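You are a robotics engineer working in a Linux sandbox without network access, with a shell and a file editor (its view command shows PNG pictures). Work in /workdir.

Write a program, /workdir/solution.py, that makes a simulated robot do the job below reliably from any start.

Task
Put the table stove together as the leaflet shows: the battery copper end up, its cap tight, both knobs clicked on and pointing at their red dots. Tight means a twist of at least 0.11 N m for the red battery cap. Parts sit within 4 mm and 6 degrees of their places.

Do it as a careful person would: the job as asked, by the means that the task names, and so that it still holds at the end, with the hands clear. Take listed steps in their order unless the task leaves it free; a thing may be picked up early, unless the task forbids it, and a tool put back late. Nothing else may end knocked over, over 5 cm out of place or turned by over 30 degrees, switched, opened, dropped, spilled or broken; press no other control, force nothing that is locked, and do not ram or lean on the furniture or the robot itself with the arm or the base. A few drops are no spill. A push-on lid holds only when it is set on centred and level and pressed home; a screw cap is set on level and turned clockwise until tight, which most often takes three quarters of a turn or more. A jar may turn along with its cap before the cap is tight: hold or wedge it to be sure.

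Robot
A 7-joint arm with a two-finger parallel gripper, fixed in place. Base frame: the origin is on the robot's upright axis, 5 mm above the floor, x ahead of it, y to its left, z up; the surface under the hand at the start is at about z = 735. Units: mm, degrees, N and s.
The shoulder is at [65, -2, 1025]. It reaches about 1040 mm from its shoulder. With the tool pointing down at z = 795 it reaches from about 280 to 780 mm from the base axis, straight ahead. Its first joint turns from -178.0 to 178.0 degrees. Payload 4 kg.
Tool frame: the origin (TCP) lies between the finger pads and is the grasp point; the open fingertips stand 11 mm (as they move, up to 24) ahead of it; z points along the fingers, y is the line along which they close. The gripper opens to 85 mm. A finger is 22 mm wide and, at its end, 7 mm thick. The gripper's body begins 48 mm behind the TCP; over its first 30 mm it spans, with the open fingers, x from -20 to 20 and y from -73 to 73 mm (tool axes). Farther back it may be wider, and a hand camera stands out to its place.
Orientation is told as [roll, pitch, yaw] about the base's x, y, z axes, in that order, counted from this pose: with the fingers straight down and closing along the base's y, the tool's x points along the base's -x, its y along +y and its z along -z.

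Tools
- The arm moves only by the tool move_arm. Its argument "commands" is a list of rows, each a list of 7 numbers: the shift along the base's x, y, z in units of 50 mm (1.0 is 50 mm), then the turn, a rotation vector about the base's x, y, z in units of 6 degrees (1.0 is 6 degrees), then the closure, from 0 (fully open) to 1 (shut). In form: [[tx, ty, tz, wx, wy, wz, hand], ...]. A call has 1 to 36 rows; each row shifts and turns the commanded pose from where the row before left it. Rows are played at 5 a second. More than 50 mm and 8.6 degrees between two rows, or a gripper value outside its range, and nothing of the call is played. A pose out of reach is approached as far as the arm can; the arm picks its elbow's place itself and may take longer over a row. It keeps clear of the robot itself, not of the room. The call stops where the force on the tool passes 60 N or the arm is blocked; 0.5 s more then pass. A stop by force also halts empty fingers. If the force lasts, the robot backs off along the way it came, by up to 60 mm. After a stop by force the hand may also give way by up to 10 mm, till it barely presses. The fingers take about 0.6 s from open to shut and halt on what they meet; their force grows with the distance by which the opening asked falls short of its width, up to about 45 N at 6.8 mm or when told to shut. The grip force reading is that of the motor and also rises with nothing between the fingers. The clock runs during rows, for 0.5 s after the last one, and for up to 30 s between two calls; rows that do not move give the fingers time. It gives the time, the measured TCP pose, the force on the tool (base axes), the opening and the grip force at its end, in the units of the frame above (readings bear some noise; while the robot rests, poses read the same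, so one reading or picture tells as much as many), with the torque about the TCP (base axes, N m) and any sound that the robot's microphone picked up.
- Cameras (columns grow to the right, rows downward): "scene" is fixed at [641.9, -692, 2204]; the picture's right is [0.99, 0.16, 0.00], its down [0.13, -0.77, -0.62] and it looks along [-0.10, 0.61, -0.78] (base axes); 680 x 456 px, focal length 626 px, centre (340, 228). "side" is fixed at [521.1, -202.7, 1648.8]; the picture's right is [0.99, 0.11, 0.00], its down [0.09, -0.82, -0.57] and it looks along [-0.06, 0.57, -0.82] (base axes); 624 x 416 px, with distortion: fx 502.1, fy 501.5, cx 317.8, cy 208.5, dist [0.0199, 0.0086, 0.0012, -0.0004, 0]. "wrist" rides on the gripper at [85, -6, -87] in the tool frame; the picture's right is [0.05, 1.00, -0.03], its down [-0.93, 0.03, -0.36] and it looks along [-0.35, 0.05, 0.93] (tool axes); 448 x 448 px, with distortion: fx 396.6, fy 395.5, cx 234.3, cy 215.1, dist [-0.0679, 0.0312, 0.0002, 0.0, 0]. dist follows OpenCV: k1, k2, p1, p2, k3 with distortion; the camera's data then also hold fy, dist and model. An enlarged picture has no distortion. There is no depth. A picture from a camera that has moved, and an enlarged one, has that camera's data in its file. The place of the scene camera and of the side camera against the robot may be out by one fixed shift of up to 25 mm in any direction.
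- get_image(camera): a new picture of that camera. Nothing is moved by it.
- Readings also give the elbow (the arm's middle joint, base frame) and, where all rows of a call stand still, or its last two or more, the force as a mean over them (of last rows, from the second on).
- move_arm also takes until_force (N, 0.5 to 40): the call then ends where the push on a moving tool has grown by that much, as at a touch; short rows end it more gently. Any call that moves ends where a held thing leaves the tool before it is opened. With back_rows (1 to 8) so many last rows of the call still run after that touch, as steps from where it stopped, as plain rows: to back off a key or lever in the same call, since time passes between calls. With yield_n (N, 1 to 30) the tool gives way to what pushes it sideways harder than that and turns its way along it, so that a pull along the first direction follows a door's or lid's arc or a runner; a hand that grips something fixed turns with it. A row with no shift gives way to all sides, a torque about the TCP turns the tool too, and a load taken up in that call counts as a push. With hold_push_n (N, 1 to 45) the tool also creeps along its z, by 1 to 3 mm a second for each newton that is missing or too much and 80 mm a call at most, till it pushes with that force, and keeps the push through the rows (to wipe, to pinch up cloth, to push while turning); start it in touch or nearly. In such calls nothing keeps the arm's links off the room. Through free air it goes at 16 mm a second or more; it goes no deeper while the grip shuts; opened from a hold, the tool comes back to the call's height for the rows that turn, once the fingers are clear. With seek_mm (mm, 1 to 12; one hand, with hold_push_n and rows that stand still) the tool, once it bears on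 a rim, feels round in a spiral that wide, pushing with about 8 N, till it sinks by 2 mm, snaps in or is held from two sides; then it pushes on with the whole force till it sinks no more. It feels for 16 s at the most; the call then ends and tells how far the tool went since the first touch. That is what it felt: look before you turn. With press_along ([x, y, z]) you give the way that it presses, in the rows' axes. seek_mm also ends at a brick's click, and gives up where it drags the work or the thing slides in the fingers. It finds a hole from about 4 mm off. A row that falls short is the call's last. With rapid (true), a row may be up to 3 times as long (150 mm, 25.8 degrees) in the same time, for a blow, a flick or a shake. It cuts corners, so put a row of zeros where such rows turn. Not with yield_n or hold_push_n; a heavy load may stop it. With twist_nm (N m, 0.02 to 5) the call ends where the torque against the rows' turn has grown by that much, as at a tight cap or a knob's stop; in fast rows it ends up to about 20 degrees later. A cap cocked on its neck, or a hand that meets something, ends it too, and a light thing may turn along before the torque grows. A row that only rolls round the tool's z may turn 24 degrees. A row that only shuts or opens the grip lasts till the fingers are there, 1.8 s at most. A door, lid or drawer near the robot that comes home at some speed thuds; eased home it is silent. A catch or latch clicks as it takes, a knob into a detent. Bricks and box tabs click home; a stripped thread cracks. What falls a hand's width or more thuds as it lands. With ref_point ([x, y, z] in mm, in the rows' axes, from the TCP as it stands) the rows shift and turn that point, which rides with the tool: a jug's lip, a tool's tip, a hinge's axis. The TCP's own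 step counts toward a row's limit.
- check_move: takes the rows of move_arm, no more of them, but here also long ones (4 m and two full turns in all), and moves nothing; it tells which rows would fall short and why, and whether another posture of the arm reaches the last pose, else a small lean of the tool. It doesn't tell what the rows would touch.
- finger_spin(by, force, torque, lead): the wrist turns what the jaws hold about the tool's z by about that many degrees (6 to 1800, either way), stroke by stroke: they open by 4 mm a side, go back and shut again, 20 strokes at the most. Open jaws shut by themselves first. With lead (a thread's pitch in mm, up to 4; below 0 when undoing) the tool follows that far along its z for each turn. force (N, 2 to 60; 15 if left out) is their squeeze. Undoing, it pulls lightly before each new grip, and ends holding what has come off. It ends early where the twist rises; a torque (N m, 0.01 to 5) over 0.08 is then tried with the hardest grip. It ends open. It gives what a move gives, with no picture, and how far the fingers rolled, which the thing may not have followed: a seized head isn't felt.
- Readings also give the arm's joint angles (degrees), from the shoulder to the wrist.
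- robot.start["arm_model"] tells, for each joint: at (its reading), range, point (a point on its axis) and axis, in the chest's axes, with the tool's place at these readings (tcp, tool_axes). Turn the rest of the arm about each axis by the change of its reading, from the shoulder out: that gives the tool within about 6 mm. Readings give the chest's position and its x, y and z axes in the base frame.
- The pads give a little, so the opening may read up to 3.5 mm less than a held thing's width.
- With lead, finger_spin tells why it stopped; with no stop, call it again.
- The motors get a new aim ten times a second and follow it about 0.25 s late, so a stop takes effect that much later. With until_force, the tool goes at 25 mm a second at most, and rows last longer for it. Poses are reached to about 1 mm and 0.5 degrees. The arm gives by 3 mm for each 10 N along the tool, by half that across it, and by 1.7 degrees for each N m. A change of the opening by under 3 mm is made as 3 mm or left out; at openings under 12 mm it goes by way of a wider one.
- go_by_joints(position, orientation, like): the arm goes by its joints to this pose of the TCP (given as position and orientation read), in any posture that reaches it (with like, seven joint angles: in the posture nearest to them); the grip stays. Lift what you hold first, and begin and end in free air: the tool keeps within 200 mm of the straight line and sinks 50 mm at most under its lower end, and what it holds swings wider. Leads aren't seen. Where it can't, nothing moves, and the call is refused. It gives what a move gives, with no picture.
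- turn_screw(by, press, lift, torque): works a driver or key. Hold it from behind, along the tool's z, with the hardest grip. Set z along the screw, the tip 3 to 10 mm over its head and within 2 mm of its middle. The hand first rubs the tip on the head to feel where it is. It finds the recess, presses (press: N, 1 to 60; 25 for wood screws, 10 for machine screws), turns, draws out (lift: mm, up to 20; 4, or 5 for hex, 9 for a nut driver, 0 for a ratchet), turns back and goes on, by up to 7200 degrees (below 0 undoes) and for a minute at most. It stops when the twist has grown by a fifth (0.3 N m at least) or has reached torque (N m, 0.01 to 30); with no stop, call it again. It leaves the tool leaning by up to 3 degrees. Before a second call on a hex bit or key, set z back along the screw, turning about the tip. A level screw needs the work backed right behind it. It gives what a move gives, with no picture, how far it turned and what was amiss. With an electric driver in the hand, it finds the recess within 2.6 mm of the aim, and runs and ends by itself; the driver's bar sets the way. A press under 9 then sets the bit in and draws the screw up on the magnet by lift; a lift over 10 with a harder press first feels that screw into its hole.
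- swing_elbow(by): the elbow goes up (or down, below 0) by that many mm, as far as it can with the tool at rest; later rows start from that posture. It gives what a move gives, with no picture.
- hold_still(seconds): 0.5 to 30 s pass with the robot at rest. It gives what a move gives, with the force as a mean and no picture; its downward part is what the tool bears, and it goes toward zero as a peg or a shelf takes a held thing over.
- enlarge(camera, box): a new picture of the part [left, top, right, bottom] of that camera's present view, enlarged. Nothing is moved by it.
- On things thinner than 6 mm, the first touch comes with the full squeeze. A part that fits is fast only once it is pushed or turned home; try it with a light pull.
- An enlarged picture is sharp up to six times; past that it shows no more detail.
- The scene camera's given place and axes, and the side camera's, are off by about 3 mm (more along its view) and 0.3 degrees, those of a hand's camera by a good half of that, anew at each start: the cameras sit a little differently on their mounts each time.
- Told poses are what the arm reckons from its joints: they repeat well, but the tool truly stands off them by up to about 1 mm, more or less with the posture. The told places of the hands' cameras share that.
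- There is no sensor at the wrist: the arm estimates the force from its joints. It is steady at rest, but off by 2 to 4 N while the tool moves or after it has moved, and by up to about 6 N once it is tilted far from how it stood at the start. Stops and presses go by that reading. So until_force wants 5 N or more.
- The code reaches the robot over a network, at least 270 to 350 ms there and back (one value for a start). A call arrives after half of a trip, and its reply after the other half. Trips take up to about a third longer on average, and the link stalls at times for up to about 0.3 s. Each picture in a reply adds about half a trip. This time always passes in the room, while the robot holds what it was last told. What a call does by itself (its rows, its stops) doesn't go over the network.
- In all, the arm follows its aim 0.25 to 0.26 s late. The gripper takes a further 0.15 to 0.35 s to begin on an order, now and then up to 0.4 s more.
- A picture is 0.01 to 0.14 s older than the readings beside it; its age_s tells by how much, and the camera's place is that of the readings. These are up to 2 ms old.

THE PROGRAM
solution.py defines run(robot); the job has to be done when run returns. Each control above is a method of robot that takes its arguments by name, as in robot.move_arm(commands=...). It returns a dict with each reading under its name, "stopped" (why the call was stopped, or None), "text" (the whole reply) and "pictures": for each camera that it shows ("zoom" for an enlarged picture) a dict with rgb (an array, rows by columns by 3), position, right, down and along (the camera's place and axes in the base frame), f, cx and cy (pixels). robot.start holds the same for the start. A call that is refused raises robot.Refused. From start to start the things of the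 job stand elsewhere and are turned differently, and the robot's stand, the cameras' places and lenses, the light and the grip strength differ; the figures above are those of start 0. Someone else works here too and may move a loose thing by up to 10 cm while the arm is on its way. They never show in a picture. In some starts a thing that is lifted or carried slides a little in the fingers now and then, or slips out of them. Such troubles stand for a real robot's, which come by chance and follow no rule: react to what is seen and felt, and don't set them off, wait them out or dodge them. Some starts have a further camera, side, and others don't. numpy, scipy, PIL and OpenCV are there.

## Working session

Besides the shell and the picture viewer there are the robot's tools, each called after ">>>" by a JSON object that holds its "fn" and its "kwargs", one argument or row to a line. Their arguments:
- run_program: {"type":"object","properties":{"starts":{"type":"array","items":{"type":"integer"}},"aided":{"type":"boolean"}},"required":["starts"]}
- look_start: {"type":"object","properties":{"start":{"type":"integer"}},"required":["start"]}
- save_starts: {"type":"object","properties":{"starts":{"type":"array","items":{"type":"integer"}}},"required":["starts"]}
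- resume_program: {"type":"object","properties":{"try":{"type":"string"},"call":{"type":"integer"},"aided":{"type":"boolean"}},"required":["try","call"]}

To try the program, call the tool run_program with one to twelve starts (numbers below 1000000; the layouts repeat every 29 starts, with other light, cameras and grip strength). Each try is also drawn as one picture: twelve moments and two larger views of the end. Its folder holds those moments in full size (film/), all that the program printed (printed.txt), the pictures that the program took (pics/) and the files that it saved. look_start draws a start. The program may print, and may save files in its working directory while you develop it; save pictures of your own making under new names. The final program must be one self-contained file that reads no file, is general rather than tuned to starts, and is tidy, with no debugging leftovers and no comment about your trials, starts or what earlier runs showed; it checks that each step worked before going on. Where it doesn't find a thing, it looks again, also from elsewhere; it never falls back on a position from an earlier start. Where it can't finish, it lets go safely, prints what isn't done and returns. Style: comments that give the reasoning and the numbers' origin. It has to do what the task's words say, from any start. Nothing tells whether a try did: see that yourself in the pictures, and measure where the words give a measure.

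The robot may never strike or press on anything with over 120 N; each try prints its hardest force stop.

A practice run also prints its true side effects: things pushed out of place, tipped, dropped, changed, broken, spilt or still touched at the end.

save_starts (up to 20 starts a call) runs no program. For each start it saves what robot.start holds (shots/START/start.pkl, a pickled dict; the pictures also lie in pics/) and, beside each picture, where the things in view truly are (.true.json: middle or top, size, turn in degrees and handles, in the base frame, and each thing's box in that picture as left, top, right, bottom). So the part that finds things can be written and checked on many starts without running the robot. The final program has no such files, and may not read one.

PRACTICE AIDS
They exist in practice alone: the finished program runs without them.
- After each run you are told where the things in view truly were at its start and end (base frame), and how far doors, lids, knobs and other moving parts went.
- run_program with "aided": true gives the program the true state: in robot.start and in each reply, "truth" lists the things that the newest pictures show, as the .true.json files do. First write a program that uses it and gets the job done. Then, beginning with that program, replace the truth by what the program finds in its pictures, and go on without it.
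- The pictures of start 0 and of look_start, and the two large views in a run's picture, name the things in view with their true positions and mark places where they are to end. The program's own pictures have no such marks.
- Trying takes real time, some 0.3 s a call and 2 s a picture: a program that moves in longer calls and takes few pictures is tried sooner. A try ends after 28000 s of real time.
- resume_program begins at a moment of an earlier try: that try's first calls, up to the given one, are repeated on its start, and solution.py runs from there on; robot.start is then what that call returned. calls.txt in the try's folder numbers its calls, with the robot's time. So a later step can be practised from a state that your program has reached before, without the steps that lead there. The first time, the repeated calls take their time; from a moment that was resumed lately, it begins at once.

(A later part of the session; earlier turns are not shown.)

```bash
cd /workdir/dev && ls && ls ../runs | tail -20 && cat tr.sh && ./tr.sh 016
```

```text
at.sh
build.sh
c1.py
c2.py
e1.py
e2.py
e3.py
e4.py
ed.py
fake.py
g1.py
g2.py
g3.py
g4.py
g_core.py
g_solids.py
he.py
hooks.py
lf.py
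lib.py
mont.py
mv.py
ov.py
p1_math.py
p2_solids.py
p3_kit.py
p4_vision.py
p5_arm.py
p6_bench.py
p7_grip.py
p8_job.py
s1.py
s2.py
s3.py
s4.py
show.sh
t1.py
t2.py
tab.py
tr.sh
v1.py
x_base.py
015_start13
015_start16
015_start17
015_start22
015_start27
015_start3
015_start4
015_start6
016_start0
016_start1
016_start10
016_start13
016_start16
016_start17
016_start3
016_start4
016_start5
016_start7
016_start8
016_start9
#!/bin/bash
# tr.sh run-number [max lines]: troubles per start
for d in /workdir/runs/$1_*; do echo "== $(basename $d) $(tail -1 $d/printed.txt | tr -s ' ')"; awk '/^   #/{n=$1} /^[A-Za-z]/{print n, $0}' $d/printed.txt | cut -c1-140 | head -${2:-8}; done
== 016_start0 > list_parts #40
== 016_start1  END calls 543 t 985.3 cpu 128
#48 drip bowl: the drip bowl is no longer where it was
#355 battery cap: the battery cap doesn't get tight
#368 battery cap: the battery cap didn't come up
#380 battery cap: the battery cap didn't come up
#403 battery cap: the stove wasn't found
#423 battery cap: the stove wasn't found
#448 battery cap: the stove wasn't found
#468 battery cap: the stove wasn't found
== 016_start10  END calls 356 t 731.0 cpu 97
#354 The stove is put together.
== 016_start13 > list_parts #39
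== 016_start16 > find_stove #24
== 016_start17 > list_parts #39
== 016_start3 > list_parts #40
== 016_start4 > find_stove #22
== 016_start5  END calls 392 t 846.6 cpu 118
#54 drip bowl: the arm stopped in row 13: the held thing left the tool; the commanded pose is now the measured one
#390 The stove is put together.
== 016_start7  END calls 363 t 780.9 cpu 108
#361 The stove is put together.
== 016_start8 > list_parts #38
== 016_start9  END calls 633 t 1307.9 cpu 193
#183 pot stand: the arm stopped in row 5: the held thing left the tool; the commanded pose is now the measured one
#209 pot stand: the pot stand wasn't found
#322 battery cap: the fingers met something beside the battery cap
#339 battery cap: the battery cap doesn't go in
#475 battery cap: the battery cap doesn't get tight
#493 battery cap: the stove wasn't found
#518 battery cap: the stove wasn't found
#538 battery cap: the stove wasn't found
```

```bash
cd /workdir/dev && wc -l p*.py hooks.py && cat p1_math.py p2_solids.py p3_kit.py
```

```text
   87 p1_math.py
  192 p2_solids.py
  179 p3_kit.py
  283 p4_vision.py
  161 p5_arm.py
  284 p6_bench.py
   66 p7_grip.py
  304 p8_job.py
   80 hooks.py
 1636 total
import contextlib
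import functools
import itertools
from dataclasses import dataclass, replace

import cv2
import numpy as np
from numpy.lib.stride_tricks import sliding_window_view
from scipy.spatial import ConvexHull
from scipy.spatial.transform import Rotation

# ---------------------------------------------------------------- geometry
# Millimetres and degrees throughout; a pose is a 4 x 4 matrix.

X, Y, Z = np.eye(3)
norm = np.linalg.norm


def unit(v):
    return v / np.maximum(norm(v, axis=-1, keepdims=True), 1e-12)


def wrap(degrees):
    return (degrees + 180) % 360 - 180


def heading(v):
    return np.degrees(np.arctan2(v[1], v[0]))


def angle_between(a, b):
    return np.degrees(np.arccos(np.clip(unit(a) @ unit(b), -1, 1)))


def shift(v):
    pose = np.eye(4)
    pose[:3, 3] = v
    return pose


def turn(vector, about=(0, 0, 0)):
    """The turn by a rotation vector (degrees) about a point."""
    pose = np.eye(4)
    pose[:3, :3] = cv2.Rodrigues(np.radians(np.asarray(vector, float)))[0]
    pose[:3, 3] = about - pose[:3, :3] @ about
    return pose


def turn_vector(pose):
    return Rotation.from_matrix(pose[:3, :3]).as_rotvec(degrees=True)


def swing(a, b, about=(0, 0, 0)):
    """The shortest turn that takes direction a to direction b."""
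    axis = np.cross(a, b)
    if norm(axis) < 1e-9:
        axis = np.cross(a, X if abs(a[0]) < 0.9 else Y)
    return turn(unit(axis) * angle_between(a, b), about)


def inverse(pose):
    out = np.eye(4)
    out[:3, :3] = pose[:3, :3].T
    out[:3, 3] = -pose[:3, :3].T @ pose[:3, 3]
    return out


def apply(pose, points):
    return np.asarray(points, float) @ pose[:3, :3].T + pose[:3, 3]


def origin(pose):
    return pose[:3, 3]


def axis_of(pose):
    return pose[:3, 2]


def tilt_of(pose):
    return angle_between(axis_of(pose), Z)


def ramp(value, zero, one):
    return np.clip((value - zero) / (one - zero), 0, 1)


# ---------------------------------------------------------------- solids
# A solid tells which of its edges and surface spots face an eye, which
# points it hides from that eye, and how far points are from it.

DARK, BRASS, RED, GREY = range(4)
RAY_START = 0.25    # a sight line begins this far off its own surface


class Lathe:
    """A solid of revolution. Its (r, z) outline runs anticlockwise; smooth corners show no edge."""

    def __init__(self, colour, outline, smooth=(), scale=1.0):
        self.colour = colour
        self.a = np.array(outline) * scale
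        self.b = np.roll(self.a, -1, axis=0)
        self.normal = unit(self.b - self.a)[:, ::-1] * [1, -1]
        self.rims = np.array([p for k, p in enumerate(self.a) if p[0] > 0 and k not in smooth])
        self.faces = (self.a[:, 0] > 0) | (self.b[:, 0] > 0)

    @staticmethod
    def circles(rims, step):
        counts = np.maximum(2 * np.pi * rims[:, 0] / step, 8).astype(int)
        phi = np.concatenate([(np.arange(n) + 0.4 * k) * 2 * np.pi / n for k, n in enumerate(counts)])
        r, z = np.repeat(rims, counts, axis=0).T
        cos, sin = np.cos(phi), np.sin(phi)
        return np.c_[r * cos, r * sin, z], np.c_[-sin, cos, 0 * z]

    def edges(self, eye, step):
        """Points and tangents on the rims, and on the flanks where sight lines graze."""
        points, tangents = ([part] for part in self.circles(self.rims, step))
        off_axis, towards = np.hypot(*eye[:2]), np.arctan2(eye[1], eye[0])
        for a, b, (nr, nz) in zip(self.a[self.faces], self.b[self.faces], self.normal[self.faces]):
            count, graze = int(norm(b - a) / step), nr * a[0] - nz * (eye[2] - a[1])
            if count and abs(graze) < abs(nr) * off_axis:
                for phi in towards + np.array([-1, 1]) * np.arccos(graze / (nr * off_axis)):
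                    plane = np.array([[np.cos(phi), np.sin(phi), 0], Z])
                    points.append((a + np.outer((np.arange(count) + 0.5) / count, b - a)) @ plane)
                    tangents.append(np.tile(unit(b - a) @ plane, (count, 1)))
        return np.vstack(points), np.vstack(tangents)

    def spots(self, step):
        broad = self.faces & (norm(self.b - self.a, axis=1) > 2.2)
        a, b = self.a[broad], self.b[broad]
        centroid = (a[:, :1] + 2 * b[:, :1]) / (3 * (a + b)[:, :1])
        return self.circles(a + centroid * (b - a), step)[0]

    def hides(self, eye, points):
        p, d = points.T, unit(eye - points).T
        a, b, normal = (v[self.faces].T[:, :, None] for v in (self.a, self.b, self.normal))
        # Each face lies on nr * r + nz * z = const: a quadratic along the sight line.
        k0, k1 = normal[0] * a[0] + normal[1] * (a[1] - p[2]), -normal[1] * d[2]
        qa = normal[0] ** 2 * (d[0] ** 2 + d[1] ** 2) - k1 ** 2
        qb = normal[0] ** 2 * (p[0] * d[0] + p[1] * d[1]) - k0 * k1
        qc = normal[0] ** 2 * (p[0] ** 2 + p[1] ** 2) - k0 ** 2
        square = qb ** 2 - qa * qc
        hidden = np.zeros(len(points), bool)
        for sign in (-1, 1):
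            t = (sign * np.sqrt(np.maximum(square, 0)) - qb) / np.where(qa == 0, 1e-12, qa)
            r, z = np.hypot(p[0] + t * d[0], p[1] + t * d[1]) - a[0], p[2] + t * d[2] - a[1]
            along = (r * (b[0] - a[0]) + z * (b[1] - a[1])) / ((b - a) ** 2).sum(0)
            on_face = (abs(r * normal[0] + z * normal[1]) < 1e-3) & (along > 0) & (along < 1)
            hidden |= (on_face & (t > RAY_START)).any(0)
        return hidden

    def distance(self, points):
        offset = np.c_[norm(points[:, :2], axis=1), points[:, 2]][:, None] - self.a[self.faces]
        side = (self.b - self.a)[self.faces]
        along = np.clip((offset * side).sum(-1) / (side ** 2).sum(-1), 0, 1)
        nearest = norm(offset - along[..., None] * side, axis=-1).min(1)
        # Inside, a line drawn outwards crosses the outline an odd number of times.
        level = (offset[..., 1] > 0) != (offset[..., 1] > side[:, 1])
        outwards = (offset * self.normal[self.faces]).sum(-1) * side[:, 1] < 0
        return np.where((level & outwards).sum(1) % 2, -nearest, nearest)


class Box:
    """A cuboid between two corners, turned about the z axis."""

    def __init__(self, colour, low, high, yaw=0, scale=1.0):
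        self.colour = colour
        self.low, self.high = np.minimum(low, high) * scale, np.maximum(low, high) * scale
        self.axes = turn(Z * yaw)[:3, :3]

    def _ticks(self, axis, step):
        count = int(round((self.high - self.low)[axis] / step))
        return self.low[axis] + (np.arange(count) + 0.5) / max(count, 1) * (self.high - self.low)[axis]

    def _grid(self, step, running):
        lines = [self._ticks(k, step) if k in running else (self.low[k], self.high[k]) for k in range(3)]
        return np.stack(np.meshgrid(*lines), -1).reshape(-1, 3) @ self.axes.T

    def edges(self, eye, step):
        points = [self._grid(step, [k]) for k in range(3)]
        return np.vstack(points), np.repeat(self.axes.T, [len(p) for p in points], axis=0)

    def spots(self, step):
        return np.vstack([self._grid(step, pair) for pair in ((0, 1), (0, 2), (1, 2))])

    def corners(self):
        return self._grid(1, [])

    def hides(self, eye, points):
        p, d = points @ self.axes, unit(eye - points) @ self.axes
        d = np.where(d == 0, 1e-12, d)
        t0, t1 = (self.low - p) / d, (self.high - p) / d
        enter, leave = np.minimum(t0, t1).max(1), np.maximum(t0, t1).min(1)
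        return (leave > np.maximum(enter, 0) + RAY_START) & (enter < norm(eye - points, axis=1))

    def distance(self, points):
        p = points @ self.axes
        beyond = np.maximum(self.low - p, p - self.high)
        return norm(np.maximum(beyond, 0), axis=-1) + np.minimum(beyond.max(-1), 0)


class Shape:
    """A rigid thing made of solids, with the origin under its middle when upright.

    period is the turn about z after which it looks the same; 0 means round."""

    def __init__(self, name, solids, period=0):
        self.name, self.solids, self.period = name, solids, period
        self.outline = np.vstack([s.edges(1e4 * Z, 2.0)[0] for s in solids])
        self.radius = norm(self.outline[:, :2], axis=1).max()
        self.height = self.outline[:, 2].max()
        self.middle = Z * (self.outline[:, 2].min() + self.height) / 2
        self.extent = norm(self.outline - self.middle, axis=1).max()
        spots = [s.spots(self.extent / 5) for s in solids]
        self.spots = np.vstack(spots)
        self.colours = np.repeat([s.colour for s in solids], [len(p) for p in spots])
        self._aspects = {}

    def hides(self, eye, points):
        return np.any([s.hides(eye, points) for s in self.solids], axis=0)

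    def edges(self, eye, step):
        points, tangents = map(np.vstack, zip(*(s.edges(eye, step) for s in self.solids)))
        shown = ~self.hides(eye, points)
        return points[shown], tangents[shown]

    def aspect(self, eye):
        """A sparse sample of the edges and spots that show; shared by sight lines within 4 degrees."""
        key = tuple(np.round(unit(eye - self.middle) * 8))
        if key not in self._aspects:
            eye = self.middle + 350 * unit(np.array(key))
            points, tangents = self.edges(eye, self.extent / 9)
            few = np.linspace(0, len(points) - 1, min(len(points), 110)).astype(int)
            shown = np.flatnonzero(~self.hides(eye, self.spots))
            shown = shown[np.linspace(0, len(shown) - 1, min(len(shown), 30)).astype(int)]
            self._aspects[key] = points[few], tangents[few], self.spots[shown], self.colours[shown]
        return self._aspects[key]


@dataclass(eq=False)
class Thing:
    """A shape at a pose, and what a picture had to say about that."""

    shape: Shape
    pose: np.ndarray
    quality: float = 0.0    # how well its edges matched
    seen: float = 1.0       # how much of it was in view
    coloured: float = 1.0   # how well its colours matched
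    points: int = 0         # how many edge points were compared

    @property
    def middle(self):
        return apply(self.pose, self.shape.middle)

    @property
    def outline(self):
        return apply(self.pose, self.shape.outline)

    @property
    def foot(self):
        return self.outline[:, 2].min()

    def moved(self, motion):
        return replace(self, pose=motion @ self.pose)

    def hides(self, eye, points):
        back = inverse(self.pose)
        return self.shape.hides(apply(back, eye), apply(back, points))

    def distance(self, points, far=25.0):
        """From each point to the surface, negative inside; anything beyond far counts as far."""
        result = np.full(len(points), far)
        near = norm(points - self.middle, axis=1) < self.shape.extent + far
        if near.any():
            local = apply(inverse(self.pose), points[near])
            result[near] = np.min([s.distance(local) for s in self.shape.solids], axis=0)
        return np.minimum(result, far)


# ---------------------------------------------------------------- the stove and its parts
# Dimensions are measured from close pictures of a middle-sized stove. A real
# one is a few percent larger or smaller, all of its parts by the same factor.

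BURNER_X, BURNER_Y = 74.1, 28.5     # stove frame: origin amid the top, y away from the knobs
SPINDLE_X, SPINDLE_Y = 44.5, -81.6  # each red dot lies straight along +y from its spindle
WELL_X, WELL_Y = 118.7, -74.0
BODY_HEIGHT = 59.5
MAT_HEIGHT = 9.7                    # the draining boards on which most parts lie


def catalogue(scale):
    """Every shape of the job at the given size, by name."""
    def lathe(colour, *outline, smooth=()):
        return Lathe(colour, outline, smooth, scale)

    def box(colour, low, high, yaw=0):
        return Box(colour, low, high, yaw, scale)

    def peg(colour, r, low, high, chamfer):
        return lathe(colour, (0, low), (r, low), (r, high - chamfer), (r - chamfer, high), (0, high))

    def rod(colour, r, low, high):
        return lathe(colour, (0, low), (r, low), (r, high), (0, high))

    shapes = [
        Shape("body", [box(GREY, (-153, -113, -BODY_HEIGHT), (153, 113, 0)),
                       box(BRASS, (153, 45, -55), (165, 70, -30))], 360),
        Shape("boss", [peg(GREY, 19, 0, 9.5, 1.9), peg(BRASS, 7.6, 9.5, 20.9, 1.9)]),
        Shape("spindle", [peg(BRASS, 2.85, 0, 11, 0.95)]),
        Shape("well", [lathe(DARK, (8.5, 0), (10.3, 0), (10.3, 11.5), (8.5, 11.5), smooth=[0])]),
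        Shape("drip bowl", [lathe(GREY, (20.1, 0), (44.8, 0), (49.05, 14.2), (46.5, 14.2),
                                  (40.9, 2.8), (20.1, 2.8))]),
        # The leaflet's view from above has the prongs on the stove's diagonals.
        Shape("pot stand", [lathe(DARK, (51.3, 0), (58.9, 0), (58.9, 8), (51.3, 8))]
              + [box(DARK, (inner, -2.4, low), (58.8, 2.4, high), yaw) for yaw in (45, 135, 225, 315)
                 for inner, low, high in ((52.2, 8, 55.3), (19.3, 46.5, 55.3))], 90),
        # The white pointer lies along +y. The bar's rounded edges show a little inside its true size.
        Shape("knob", [lathe(DARK, (3.4, 0), (16.25, 0), (16.25, 9.95), (14.27, 12.25), (0, 12.25), (0, 11), (3.4, 11),
                             smooth=[6]),
                       box(DARK, (-5.5, -14.3, 12.25), (5.5, 14.3, 23.4)),
                       box(GREY, (-1.58, 1.77, 24.39), (1.58, 13.5, 24.4))], 360),
        Shape("battery", [rod(DARK, 6.66, 0, 32.3), rod(BRASS, 6.66, 32.3, 46.4), rod(GREY, 2.5, 46.4, 48)]),
        Shape("battery cap", [lathe(RED, (11, 0), (14.58, 0), (14.58, 16.9), (14.24, 16.9), (14.24, 18.95),
                                    (12.35, 20.9), (0, 20.9), (0, 17.5), (11, 17.5), smooth=[3, 8])]),
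    ]
    for size, r in (("large", 26.65), ("small", 20.95)):
        step, bore = r - 7.1, r - 6.45
        shapes += [
            Shape(f"{size} burner head", [lathe(GREY, (8.2, 0), (r, 0), (r, 13), (r - 0.6, 13.6), (step, 13.6),
                                                (step, 17.2), (step - 1.2, 18.4), (8.2, 18.4))]),
            Shape(f"{size} flame ring", [lathe(BRASS, (bore, 0), (r, 0), (r, 10.8), (r - 0.6, 11.4), (bore, 11.4))]),
            Shape(f"{size} burner lid", [lathe(DARK, (0, 0), (step, 0), (step, 6.1), (r + 0.75, 6.1),
                                               (r + 0.75, 12.65), (r - 0.3, 13.7), (0, 13.7), smooth=[5])]),
        ]
    return {shape.name: shape for shape in shapes}


@dataclass
class Hold:
    """A way to grip a part."""

    tool: np.ndarray    # the tool's axes at the middle of the contact, in the part's frame
    width: float
    bite: float         # how far the fingertips may reach past that middle
    period: int = 15    # the hold recurs this often round the part
    cost: float = 0.0


def holds(shape, scale):
    def across(z, bite, cost=0.0):
        return Hold(shift(z * scale * Z) @ DOWN, 2 * shape.radius, bite, cost=cost)

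    # The bowl is too wide for the jaws and is taken by its wall, which slants by 22.5 degrees.
    wall = shift(scale * np.array([0, 46.3, 10.5])) @ turn(-22.5 * X) @ DOWN
    prong = turn(45 * Z) @ shift(scale * np.array([49, 0, 47])) @ DOWN
    bar = shift(18 * scale * Z) @ turn(90 * Z) @ DOWN
    return {
        "bowl": [Hold(wall @ turn(roll * Z), 3.5, 5) for roll in (0, 180)],
        # With the stand's middle on the camera's side, all of it shows while it is held.
        "stand": [Hold(prong, 5, 12, 90), Hold(prong @ turn(180 * Z), 5, 12, 90, cost=1.5)],
        "head": [across(7, 4.5)],
        "ring": [across(6, 3.5)],
        "lid": [across(9.5, 4)],
        "knob": [Hold(bar, 11.1 * scale, 4, 180), across(6, 3.5, cost=1.5)],
        "battery": [across(41, 5)],
        "cap": [across(12, 5)],
    }[shape.name.split()[-1]]


@dataclass(frozen=True)
class Seat:
    """A place on the stove for one shape."""

    name: str
    x: float
    y: float
    z: float = 0.0
    mate: "Seat" = None     # what the part is centred on
    entry: float = 0.0      # how far above its place the part first meets that mate
    proud: float = 0.0      # how far above its place the hand can set it down without force


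def burner(size, x):
    boss = Seat("boss", x, BURNER_Y)
    bowl = Seat("drip bowl", x, BURNER_Y, 0, boss, 9.5)
    head = Seat(f"{size} burner head", x, BURNER_Y, 9.5, boss, 11.4)
    ring = Seat(f"{size} flame ring", x, BURNER_Y, 23.1, head, 4.8)
    lid = Seat(f"{size} burner lid", x, BURNER_Y, 28.4, ring, 6.1)
    return [boss, bowl, head, ring, lid, Seat("pot stand", x, BURNER_Y, 0, bowl, 14.2)]


BURNERS = burner("large", -BURNER_X), burner("small", BURNER_X)
WELL = Seat("well", WELL_X, WELL_Y)
KNOBS = [Seat("knob", x, SPINDLE_Y, 1, Seat("spindle", x, SPINDLE_Y), 10, 2) for x in (-SPINDLE_X, SPINDLE_X)]
BATTERY = Seat("battery", WELL_X, WELL_Y, -29, WELL, 40.5, 7)      # the fingers end at the rim; it slides home by itself
CAP = Seat("battery cap", WELL_X, WELL_Y, 1.3, WELL, 17, 5.7)     # the thread draws it home
BARE_STOVE = [Seat("body", 0, 0), WELL, *(stack[0] for stack in BURNERS), *(knob.mate for knob in KNOBS)]
# The leaflet's order: bowls, heads, rings, lids and stands in pairs, then knobs, battery and cap.
STEPS = [*itertools.chain(*zip(BURNERS[0][1:], BURNERS[1][1:])), *KNOBS, BATTERY, CAP]


# ---------------------------------------------------------------- the hand

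FULL_GAP = 85.0


def fingertip(gap):
    """How far the tips stand ahead of the TCP: 11 mm open, 24 shut, on the arc of a 57.5 mm link."""
    return np.sqrt(57.5 ** 2 - (gap / 2 - 5.5) ** 2) - 33.2


@functools.cache
def hand_shape(gap):
    """The hand as boxes in the tool frame, the two pads and their backs first."""
    tip, half = fingertip(gap), gap / 2
    boxes = [((-wide, side * inner, tip - back), (wide, side * outer, tip - front))
             for wide, inner, outer, back, front in (
                 (11, half, half + 7, 38, 0), (9, half + 7, half + 13, 38, 5),
                 (14, half, half + 27, 55, 35), (20, 0, 56 + gap / 5, 115, 55))
             for side in (-1, 1)]
    boxes += [((-42, -45, -330), (42, 45, -85)),    # palm and wrist
              ((-60, -18, -118), (-36, 18, -72)),   # cable box
              ((55, -22, -125), (100, 22, -70)),    # camera
              ((36, -46, -170), (74, 46, -125))]    # the wrist's own camera housing
    return Shape("hand", [Box(DARK, *corners) for corners in boxes], 360)


@functools.cache
def hand_corners(gap):
    return np.vstack([box.corners() for box in hand_shape(gap).solids])


def hand_room(pose, gap, thing):
    """The distance between the hand and the thing, up to 25 mm."""
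    hand = Thing(hand_shape(round(gap)), pose)
    return min(hand.distance(thing.outline[::2]).min(), thing.distance(apply(pose, hand_corners(round(gap)))).min())


def pad_shape(gap):
    """The two pads as they look, each a rubber skin on a metal plate."""
    tip, half = fingertip(gap), gap / 2
    return Shape("pads", [Box(DARK, (-10.5, side * (half + inner), tip - 37.7), (11.1, side * (half + outer), tip - short))
                          for side in (-1, 1) for inner, outer, short in ((-0.2, 1.4, 2), (1.4, 6.5, 3.8))], 360)


def footprint_shape(gap):
    """What lies right ahead of the two fingertips."""
    tip, half = fingertip(gap), gap / 2
    return Shape("footprint", [Box(DARK, (-7, side * half, tip), (7, side * (half + 7), tip + 10))
                               for side in (-1, 1)], 360)


@functools.cache
def finger_shape(gap):
    """What of the hand its own camera can see."""
    return Shape("fingers", hand_shape(gap).solids[:8], 360)
```

```bash
cd /workdir/dev && cat p4_vision.py p5_arm.py
```

```text
# ---------------------------------------------------------------- seeing
# Things are found by sliding their projected edges and colours over a picture,
# and measured by fitting those edges to the picture's own.

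BINS = 8            # edge directions told apart in a search
SEARCH_GRAIN = 0.8  # mm per pixel in a search: 16 pixels across the battery, the thinnest part
CELL = 32           # one projection serves this many pixels each way before perspective spoils it


def camera_pose(picture):
    u, _, vt = np.linalg.svd(np.column_stack([picture["right"], picture["down"], picture["along"]]))
    pose = shift(picture["position"])
    pose[:3, :3] = u @ vt
    return pose


def joined(tiles):
    """One picture from overlapping enlargements that were taken from the same pose."""
    f = tiles[0]["f"]
    lefts = np.array([(-tile["cx"] / tile["f"], -tile["cy"] / tile["f"]) for tile in tiles]) * f
    corners = lefts - lefts.min(0)
    size = (corners.max(0) + len(tiles[0]["rgb"])).astype(int)
    rgb = np.zeros((size[1], size[0], 3), np.uint8)
    for tile, corner in zip(tiles, corners):
        zoom = f / tile["f"]
        placing = np.c_[zoom * np.eye(2), corner + (zoom - 1) / 2]
        cv2.warpAffine(tile["rgb"], placing, tuple(size), rgb, cv2.INTER_LINEAR, cv2.BORDER_TRANSPARENT)
    return {**tiles[-1], "rgb": rgb, "f": f, "cx": -lefts[:, 0].min(), "cy": -lefts[:, 1].min()}


def colour_classes(rgb):
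    """Degrees of DARK, BRASS, RED and GREY. Ratios of channels outlast shadows and colour casts."""
    r, g, b = np.moveaxis(rgb.astype(np.float32), -1, 0)
    brightest = np.maximum(np.maximum(r, g), b)
    red = ramp((r - g) / (r + 8), 0.36, 0.5) * ramp((g - b) / (r + 8), 0.28, 0.18)
    brass = ramp((np.minimum(r, g) - b) / (g + 8), 0.22, 0.38) * (1 - red)
    plain = 1 - np.maximum(red, brass)
    return np.stack([ramp(brightest, 125, 90) * plain, brass, red, ramp(brightest, 35, 65) * plain])


def gradients(rgb):
    """The picture's slopes per channel, and the least slope that stands out of its grain."""
    smooth = cv2.GaussianBlur(rgb.astype(np.float32), (0, 0), 0.9)
    gx, gy = cv2.Sobel(smooth, -1, 1, 0) / 8, cv2.Sobel(smooth, -1, 0, 1) / 8
    return gx, gy, max(0.8, 1.5 * float(np.median(np.sqrt((gx ** 2 + gy ** 2).sum(-1)))))


class View:
    """An undistorted picture with its camera's pose; hand is what of the robot may be in it."""

    def __init__(self, rgb, pose, f, centre, hand):
        self.rgb, self.pose, self.f, self.centre, self.hand = rgb, pose, f, np.asarray(centre), hand
        self.eye = origin(pose)
        self.size = np.array(rgb.shape[1::-1])
        self.gx, self.gy, self.grain = gradients(rgb)
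        self._reduced = {}

    def project(self, points):
        local = (points - self.eye) @ self.pose[:3, :3]
        return local[..., :2] / np.maximum(local[..., 2:], 1) * self.f + self.centre

    def depth(self, point):
        return (point - self.eye) @ axis_of(self.pose)

    def ray(self, pixels):
        flat = (np.asarray(pixels) - self.centre) / self.f
        return unit(flat @ self.pose[:3, :2].T + axis_of(self.pose))

    def on_level(self, pixel, z):
        ray = self.ray(pixel)
        return self.eye + ray * (z - self.eye[2]) / min(ray[2], -0.2)

    def shows(self, points, blockers=()):
        pixels = self.project(points)
        shown = ((pixels > 2) & (pixels < self.size - 3)).all(1)
        for thing in (*self.hand, *blockers):
            shown &= ~thing.hides(self.eye, points)
        return shown

    def colours_at(self, points):
        column, row = np.clip(np.round(self.project(points)), 0, self.size - 1).astype(int).T
        return self.rgb[row, column]

    def reduced(self, depth):
        """This view at the search's grain for things that far away."""
        width = int(self.size[0] * min(1, depth / self.f / SEARCH_GRAIN)) // 16 * 16 + 16
        if width not in self._reduced:
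            factor = width / self.size[0]
            rgb = cv2.resize(self.rgb, None, fx=factor, fy=factor, interpolation=cv2.INTER_AREA)
            self._reduced[width] = View(rgb, self.pose, self.f * factor, (self.centre + 0.5) * factor - 0.5, self.hand)
        return self._reduced[width]

    def evidence(self):
        """For each edge direction, then each colour: every CELL-wide window of its map, by centre pixel."""
        xx, yy, xy = ((a * b).sum(-1) for a, b in ((self.gx, self.gx), (self.gy, self.gy), (self.gx, self.gy)))
        slope = np.sqrt(xx + yy)
        # Only ridges count, so that a strong edge is no broader than a faint one.
        strength = ramp(slope, self.grain, 3 * self.grain) * (slope > 0.7 * cv2.dilate(slope, np.ones((3, 3))))
        doubled = np.arctan2(2 * xy, xx - yy)
        maps = [strength * ramp(np.cos(doubled - 2 * np.pi * k / BINS), 0.5, 0.9) for k in range(BINS)]
        maps = [cv2.GaussianBlur(cv2.dilate(m, np.ones((3, 3))), (0, 0), 0.8) for m in maps]
        maps = (np.concatenate([maps, colour_classes(self.rgb)]) * 255).astype(np.uint8)
        maps = np.pad(maps, ((0, 0), (3 * CELL, 3 * CELL), (3 * CELL, 3 * CELL)))
        return sliding_window_view(maps, (2 * CELL, 2 * CELL), (1, 2))[..., ::2, ::2]

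    def support(self, layers, pixels):
        """The mean evidence for features at these pixels, for every second shift up to CELL each way."""
        column, row = np.clip(np.round(pixels) + 2 * CELL, 0, self.size + 4 * CELL).astype(int).T
        return self.evidence[layers, row, column].sum(0, dtype=np.uint16) / (255 * len(pixels))

    def edges_across(self, pixels, normals, reach, keep=7):
        """The picture's edges that cross each normal squarely: offsets in pixels, and strengths."""
        steps = np.arange(-int(reach) - 4, int(reach) + 5)
        tangents = normals[:, ::-1] * [1, -1]
        gx = gy = 0
        for aside in (-1.5, 0, 1.5):
            where = ((pixels + aside * tangents)[:, None] + steps[:, None] * normals[:, None]).astype(np.float32)
            gx = gx + cv2.remap(self.gx, where, None, cv2.INTER_CUBIC) / 3
            gy = gy + cv2.remap(self.gy, where, None, cv2.INTER_CUBIC) / 3
        across, along = (norm(gx * d[:, None, :1] + gy * d[:, None, 1:], axis=2) for d in (normals, tangents))
        before, here, after = across[:, :-2], across[:, 1:-1], across[:, 2:]
        offsets = steps[1:-1] + np.clip((before - after) / np.minimum(2 * (before + after - 2 * here), -1e-6), -1, 1)
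        strengths = ((here > before) & (here >= after)) * ramp(along[:, 1:-1] / (here + 1e-6), 0.55, 0.3)
        strengths *= 0.8 * ramp(here, 0.8 * self.grain, 2 * self.grain) + 0.2 * ramp(here, self.grain, 8 * self.grain)
        best = np.argsort(-strengths / (1 + abs(offsets) / len(steps)), axis=1)[:, :keep]
        return np.take_along_axis(offsets, best, 1), np.take_along_axis(strengths, best, 1)


def edge_equations(view, thing, blockers, reach):
    """How each shown edge point moves across its edge as the thing shifts and turns, and the
    picture's edges near it; lengths in mm at the thing's distance. Also the share that shows."""
    step = np.clip(thing.shape.extent / 14, 0.5, 3.0)
    points, tangents = thing.shape.edges(apply(inverse(thing.pose), view.eye), step)
    points, tangents = apply(thing.pose, points), tangents @ thing.pose[:3, :3].T
    shown = view.shows(points, blockers)
    if shown.sum() < 12:
        return None
    points, tangents = points[shown], tangents[shown]
    pixels = view.project(points)
    normals = unit(view.project(points + 0.01 * tangents) - pixels)[:, ::-1] * [1, -1]
    per_mm = view.f / view.depth(thing.middle)
    shifts = np.stack([((view.project(points + 0.01 * d) - pixels) * normals).sum(1) for d in (X, Y, Z)], 1)
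    shifts /= 0.01 * per_mm
    offsets, strengths = view.edges_across(pixels, normals, reach * per_mm)
    slopes = np.c_[shifts, np.radians(np.cross(points - thing.middle, shifts))]
    return slopes, offsets / per_mm, strengths, shown.mean()


def fit(view, thing, mm, degrees, blockers=(), frame=np.eye(4)):
    """The thing, moved by about mm and degrees (numbers, or one per axis of the frame) onto its edges.

    Chamfers and shadows put like edges a millimetre apart, so each round tries
    many starting points at once in the linearised problem and keeps the best."""
    spread = np.r_[np.broadcast_to(mm, 3), np.broadcast_to(degrees, 3)].astype(float)
    axes = np.kron(np.eye(2), frame[:3, :3])
    prior = axes @ np.diag(spread ** -2) @ axes.T
    sharp = 0.1 + 0.6 * view.depth(thing.middle) / view.f
    doubt = min(3.0, spread[:3].max() + np.radians(spread[3:].max()) * thing.shape.extent / 3)
    random, moved = np.random.default_rng(0), np.zeros(6)
    for scatter, starts in ((doubt, 32), (doubt / 2, 24), (0.6, 24), (0.3, 8), (0, 1)):
        equations = edge_equations(view, thing, blockers, 2.5 * scatter + 3 * sharp)
        if equations is None:
            return Thing(thing.shape, thing.pose, 0.0, 0.0)
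        slopes, offsets, strengths, seen = equations
        count = len(slopes)
        # Starts are drawn so that each moves the edges by about scatter, within the prior.
        stiffness = np.linalg.cholesky(4 * slopes.T @ slopes / count / (scatter + 1e-3) ** 2 + prior)
        trials = random.standard_normal((starts, 6)) @ np.linalg.inv(stiffness)
        trials[0] = 0
        for width in np.geomspace(sharp + scatter / 2, sharp, 6):
            misses = offsets - (trials @ slopes.T)[..., None]
            votes = strengths * np.maximum(1 - (misses / (2.5 * width)) ** 2, 0) ** 2
            chosen = votes.argmax(2)[..., None]
            votes, misses = (np.take_along_axis(a, chosen, 2)[..., 0] for a in (votes, misses))
            # Neighbouring points err together: a whole outline counts as some 100 measurements.
            weighted = (votes * 100 * seen / count / width ** 2)[:, None] * slopes.T
            pull = weighted @ misses[..., None] - ((moved + trials) @ prior)[..., None]
            trials = trials + np.linalg.solve(weighted @ slopes + prior, pull)[..., 0]
        best = np.argmax(votes.mean(1) - 0.004 * (((moved + trials) @ axes / spread) ** 2).sum(1))
        thing = thing.moved(shift(trials[best, :3]) @ turn(trials[best, 3:], thing.middle))
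        moved += trials[best]
    return Thing(thing.shape, thing.pose, votes[best].mean(), seen, colour_match(view, thing, blockers), count)


def refind(view, thing, mm, degrees, blockers=()):
    """Like fit, but a poor match is also tried from 6 mm to every side."""
    best = fit(view, thing, mm, degrees, blockers)
    if best.quality > 0.55:
        return best
    starts = [thing.moved(shift(turn(side * Z)[:3, 0] * 6)) for side in range(0, 360, 60)]
    return max([best, *(fit(view, start, mm, degrees, blockers) for start in starts)],
               key=lambda found: found.quality * ramp(found.seen, 0, 0.4))


def colour_match(view, thing, blockers):
    spots = apply(thing.pose, thing.shape.spots)
    shown = view.shows(spots, (thing, *blockers))
    if not shown.any():
        return 1.0
    classes = colour_classes(view.colours_at(spots[shown]))
    return float(ramp(classes[thing.shape.colours[shown], np.arange(shown.sum())].mean(), 0.3, 0.85))


def attitudes(shape, tilts):
    """Orientations at these tilts, so dense that no edge is more than about 3 mm from the nearest."""
    pitch = np.clip(np.degrees(6 / shape.extent), 6, 20)
    spins = np.arange(0, shape.period or 1, pitch)
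    result = []
    for tilt in tilts:
        sides = max(1, int(round(360 * np.sin(np.radians(tilt)) / max(pitch, 12))))
        for side in np.radians(np.arange(sides) * 360 / sides):
            result += [turn(tilt * np.array([np.cos(side), np.sin(side), 0])) @ turn(Z * s) for s in spins]
    return result


def proposals(view, shape, level, tilts):
    """Rough poses of the shape resting at that height, the likeliest first."""
    small = view.reduced(view.depth(view.on_level(view.size / 2, level)))
    cells = [np.array(c) for c in itertools.product(*(range(CELL, n + CELL - 8, 2 * CELL) for n in small.size))]
    found = []
    for number, attitude in enumerate(attitudes(shape, tilts)):
        sample = Thing(shape, attitude @ shift(-shape.middle))
        z, worthwhile = level - sample.foot, []
        for cell in cells:
            pose = shift(small.on_level(cell, z)) @ sample.pose
            points, tangents, spots, colours = shape.aspect(apply(inverse(pose), small.eye))
            colour = small.support(BINS + colours, small.project(apply(pose, spots)))
            if colour.max() < 0.2:
                continue
            pixels = small.project(apply(pose, points))
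            dx, dy = (small.project(apply(pose, points + 0.1 * tangents)) - pixels).T
            edges = small.support(np.round(np.arctan2(dx, -dy) / np.pi * BINS).astype(int) % BINS, pixels)
            score = edges * colour
            row, column = np.unravel_index(score.argmax(), score.shape)
            if score[row, column] > 0.06:
                worthwhile.append(cell)
            if score[row, column] > 0.25:
                place = small.on_level(cell + 2 * np.array([column, row]) - CELL, z)
                found.append(Thing(shape, shift(place) @ sample.pose, score[row, column]))
        # Where the first attitude finds next to nothing, no other will find the thing.
        if number == 0:
            cells = worthwhile
    return sorted(found, key=lambda thing: -thing.quality)


def search(view, shape, level, tilts, allowed=lambda thing: True, blockers=(), places=4):
    """Fitted poses at the likeliest places, the best first. Three attitudes are tried at each."""
    groups = []
    for rough in proposals(view, shape, level, tilts)[:3000]:
        group = next((g for g in groups if norm(g[0].middle - rough.middle) < shape.extent), None)
        if group is None and len(groups) < places and allowed(rough):
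            groups.append([rough])
        elif group and len(group) < 3 and rough.quality > 0.8 * group[0].quality \
                and all(norm(rough.pose[:3, :3] - other.pose[:3, :3]) > 0.4 for other in group):
            group.append(rough)
    found = [max((fit(view, rough, (4, 4, 7), 10, blockers) for rough in group), key=standing) for group in groups]
    return sorted(filter(allowed, found), key=standing, reverse=True)


def printed_points(first, second):
    """Points in space where two views show the same detail of a print."""
    sift = cv2.SIFT_create(2000)
    (keys, looks), (other_keys, other_looks) = (sift.detectAndCompute(view.rgb, None) for view in (first, second))
    pairs = cv2.BFMatcher(cv2.NORM_L2, crossCheck=True).match(looks, other_looks)
    a = first.ray([keys[pair.queryIdx].pt for pair in pairs])
    b = second.ray([other_keys[pair.trainIdx].pt for pair in pairs])
    across, base = np.cross(a, b), second.eye - first.eye
    length = (np.cross(base, b) * across).sum(1) / np.maximum((across ** 2).sum(1), 1e-12)
    meeting = (abs(unit(across) @ base) < 2) & (length > 200) & (length < 1200)
    return (first.eye + a * length[:, None])[meeting]


def standing(thing):
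    """Rank among rival fits: a part of a thing proves less than the whole, and most lie level."""
    return thing.quality * thing.coloured * ramp(thing.seen, 0.1, 0.8) - 0.03 * ramp(tilt_of(thing.pose), 0, 30)


def explained(thing):
    """Rank among attitudes of one thing. A plain face fits a detailed one too, but explains fewer of its edges."""
    return thing.points * (standing(thing) - 0.4)


# ---------------------------------------------------------------- the arm

DOWN = np.diag([-1.0, 1, -1, 1])    # the tool's axes at orientation [0, 0, 0]
ROW_MM, ROW_DEGREES = 45.0, 8.0     # just inside what move_arm allows for a row
TOUCH = 7.0                         # N; the force reading wanders by up to 4 N in motion


class Trouble(Exception):
    """Something went wrong that a fresh look and another attempt may mend."""


class Arm:
    """Moves the tool by poses, and takes pictures with the wrist camera."""

    def __init__(self, robot):
        self.robot = robot
        self.read(robot.start)
        self.opening = FULL_GAP
        self.heard = ""
        model, wrist = robot.start["arm_model"], robot.start["pictures"]["wrist"]
        joints = np.array([*model["point"], model["tcp"]])
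        self.shoulder = robot.start["chest position"] + joints[0] * [1, 1, 0]
        self.upper_arm, self.forearm, self.hand_length = norm(np.diff(joints[1::2], axis=0), axis=1)
        self.span = self.upper_arm + self.forearm - 6   # keeps the elbow bent by 15 degrees
        self.mount = inverse(self.pose) @ camera_pose(wrist)
        self.f, self.centre = wrist["f"], np.array([wrist["cx"], wrist["cy"]])
        self.frame = len(wrist["rgb"])
        self.camera_error = np.zeros(3)     # told place less true place, in the tool's axes

    def read(self, reply):
        self.pose = shift(reply["position"])
        self.pose[:3, :3] = Rotation.from_euler("xyz", reply["orientation"], degrees=True).as_matrix()
        self.pose = self.pose @ DOWN
        self.gap, self.joints = reply["finger_gap"], reply["joint angles"]

    def call(self, control, **arguments):
        try:
            reply = getattr(self.robot, control)(**arguments)
        except self.robot.Refused as refusal:
            raise Trouble(f"{control} was refused ({refusal})") from None
        if "position" in reply:
            self.read(reply)
        self.heard += f" {reply.get('heard', '')}"
        return reply

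    def posture(self, pose):
        """With the elbow up: the wrist as seen from the shoulder, and the last two joints' angles."""
        wrist = origin(pose) - self.hand_length * axis_of(pose) - self.shoulder
        length = min(norm(wrist), self.span)
        ahead = unit(wrist)
        cosine = min((self.forearm ** 2 + length ** 2 - self.upper_arm ** 2) / (2 * self.forearm * length), 1)
        forearm = cosine * ahead - np.sqrt(max(1 - cosine ** 2, 0)) * unit(Z - ahead[2] * ahead)
        x, y, z = forearm @ pose[:3, :3]
        return wrist, heading((z, np.hypot(x, y))), heading((x, y))

    def strain(self, pose):
        """0 for an easy pose, about 1 near a limit of the arm, infinite beyond it."""
        wrist, bend, roll = self.posture(pose)
        # The joints end at 117 and 175 degrees; a straight wrist is singular; the pedestal is in the way within 230 mm.
        margins = np.array([(self.span - norm(wrist)) / 12, (norm(wrist[:2]) - 230) / 60,
                            (113 - bend) / 10, (bend - 12) / 15, (168 - abs(roll)) / 20])
        return np.inf if margins.min() < 0 else float((ramp(margins, 1, 0) ** 2).sum())

    def drawn_in(self, pose):
        """The pose, shifted towards the shoulder as far as the arm's length demands."""
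        wrist = self.posture(pose)[0]
        excess = norm(wrist[:2]) - np.sqrt(self.span ** 2 - wrist[2] ** 2)
        return shift(-max(excess, 0) * unit(wrist * [1, 1, 0])) @ pose

    def way(self, start, goal, step=ROW_MM):
        """Poses a row apart on the straight way. The hand rolls round the side that the last joint allows."""
        offset = origin(goal) - origin(start)
        lean = turn_vector(swing(axis_of(start), axis_of(goal)))

        def poses(roll):
            count = int(max(norm(offset) / step, np.hypot(norm(lean), roll) / ROW_DEGREES)) + 1
            return [shift(s * offset) @ turn(s * lean, origin(start)) @ start @ turn(s * roll * Z)
                    for s in np.linspace(0, 1, count + 1)]

        short = turn_vector(inverse(turn(lean) @ start) @ goal)[2]
        last_joint = np.unwrap([self.posture(pose)[2] for pose in poses(short)], period=360)
        return poses(short + 360 * round(last_joint[-1] / 360))[1:]

    def move(self, *goals, step=ROW_MM, pause=1, **options):
        """Through the goals in straight legs, then some still rows to settle. Ends at any stop."""
        path = [self.pose]
        for goal in goals:
            path += self.way(path[-1], goal, step)
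        path += path[-1:] * pause
        rows = [[*(origin(b) - origin(a)) / 50, *turn_vector(b @ inverse(a)) / 6, 1 - self.opening / FULL_GAP]
                for a, b in itertools.pairwise(path)]
        for first in range(0, len(rows), 36):
            reply = self.call("move_arm", commands=np.array(rows[first:first + 36]).tolist(), **options)
            if reply["stopped"]:
                break
        return reply

    def go(self, *goals, **options):
        """A move through free air, which nothing should stop."""
        # After a press the commanded pose lies deeper than the tool, so the next move ends short.
        for legs in (goals, goals[-1:]):
            if stopped := self.move(*legs, **options)["stopped"]:
                raise Trouble(f"the arm {stopped}")
            if norm(origin(self.pose) - origin(goals[-1])) < 8:
                return
        raise Trouble("the arm can't reach its goal")

    def travel(self, goal, outline, ceiling):
        """Up, across and down, with the outline (tool frame) above the ceiling on the way across."""
        across = [self.drawn_in(shift(Z * max(0, ceiling - apply(pose, outline)[:, 2].min())) @ pose)
                  for pose in (self.pose, *self.way(self.pose, goal, ROW_MM - 5))]
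        self.go(*across, goal)
        # Left alone the elbow drifts sideways, which posture() doesn't reckon with.
        if abs(self.joints[2]) > 30:
            self.call("swing_elbow", by=300)

    def set_opening(self, opening):
        self.opening = float(np.clip(opening, 0, FULL_GAP))
        return self.move()

    def picture(self, corner, side):
        box = [int(v) for v in (*corner, *np.add(corner, side))]
        return self.call("enlarge", camera="wrist", box=box)["pictures"]["zoom"]

    def view(self, picture):
        fingers = Thing(finger_shape(round(self.gap)), self.pose)
        centre = np.array([picture["cx"], picture["cy"]]) - 0.5     # told from the corner of the first pixel
        pose = shift(-self.pose[:3, :3] @ self.camera_error) @ camera_pose(picture)
        return View(picture["rgb"], pose, picture["f"], centre, [fingers])

    def calibrate(self):
        """The camera sits up to some 6 mm off its told place. Where it sees the pads tells by how much."""
        self.set_opening(45)
        pads = Thing(pad_shape(self.gap), self.pose)
        view = self.look(pads.outline, 6)
        view.hand = []
        starts = [pads.moved(shift(self.pose[:3, :3] @ offset)) for offset in itertools.product((-3, 3), repeat=3)]
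        seen = max((fit(view, start, 4, 0.2) for start in starts), key=lambda found: found.quality)
        if seen.quality > 0.5:
            self.camera_error += (seen.middle - pads.middle) @ self.pose[:3, :3]

    def look(self, points, margin):
        """The view from here, enlarged so that it just holds the points with a margin in mm."""
        local = apply(inverse(self.pose @ self.mount), points)
        pixels = local[:, :2] / local[:, 2:] * self.f + self.centre
        low, high = np.clip([pixels.min(0), pixels.max(0)], 0, self.frame)
        side = int(np.clip((high - low).max() + 2 * margin * self.f / local[:, 2].mean(), self.frame / 6, self.frame))
        return self.view(self.picture(np.clip((low + high - side) // 2, 0, self.frame - side), side))

    def panorama(self):
        """The whole view from here at twice the sharpness, joined from four quarters."""
        side = self.frame // 2 + 8
        corners = itertools.product((0, self.frame - side), repeat=2)
        return self.view(joined([self.picture(corner, side) for corner in corners]))

    def aimed(self, point, distance, attitude):
        """The tool pose with that attitude whose camera looks at the point from that far."""
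        camera = attitude @ self.mount
        return shift(point - distance * axis_of(camera) - origin(camera)) @ attitude
```

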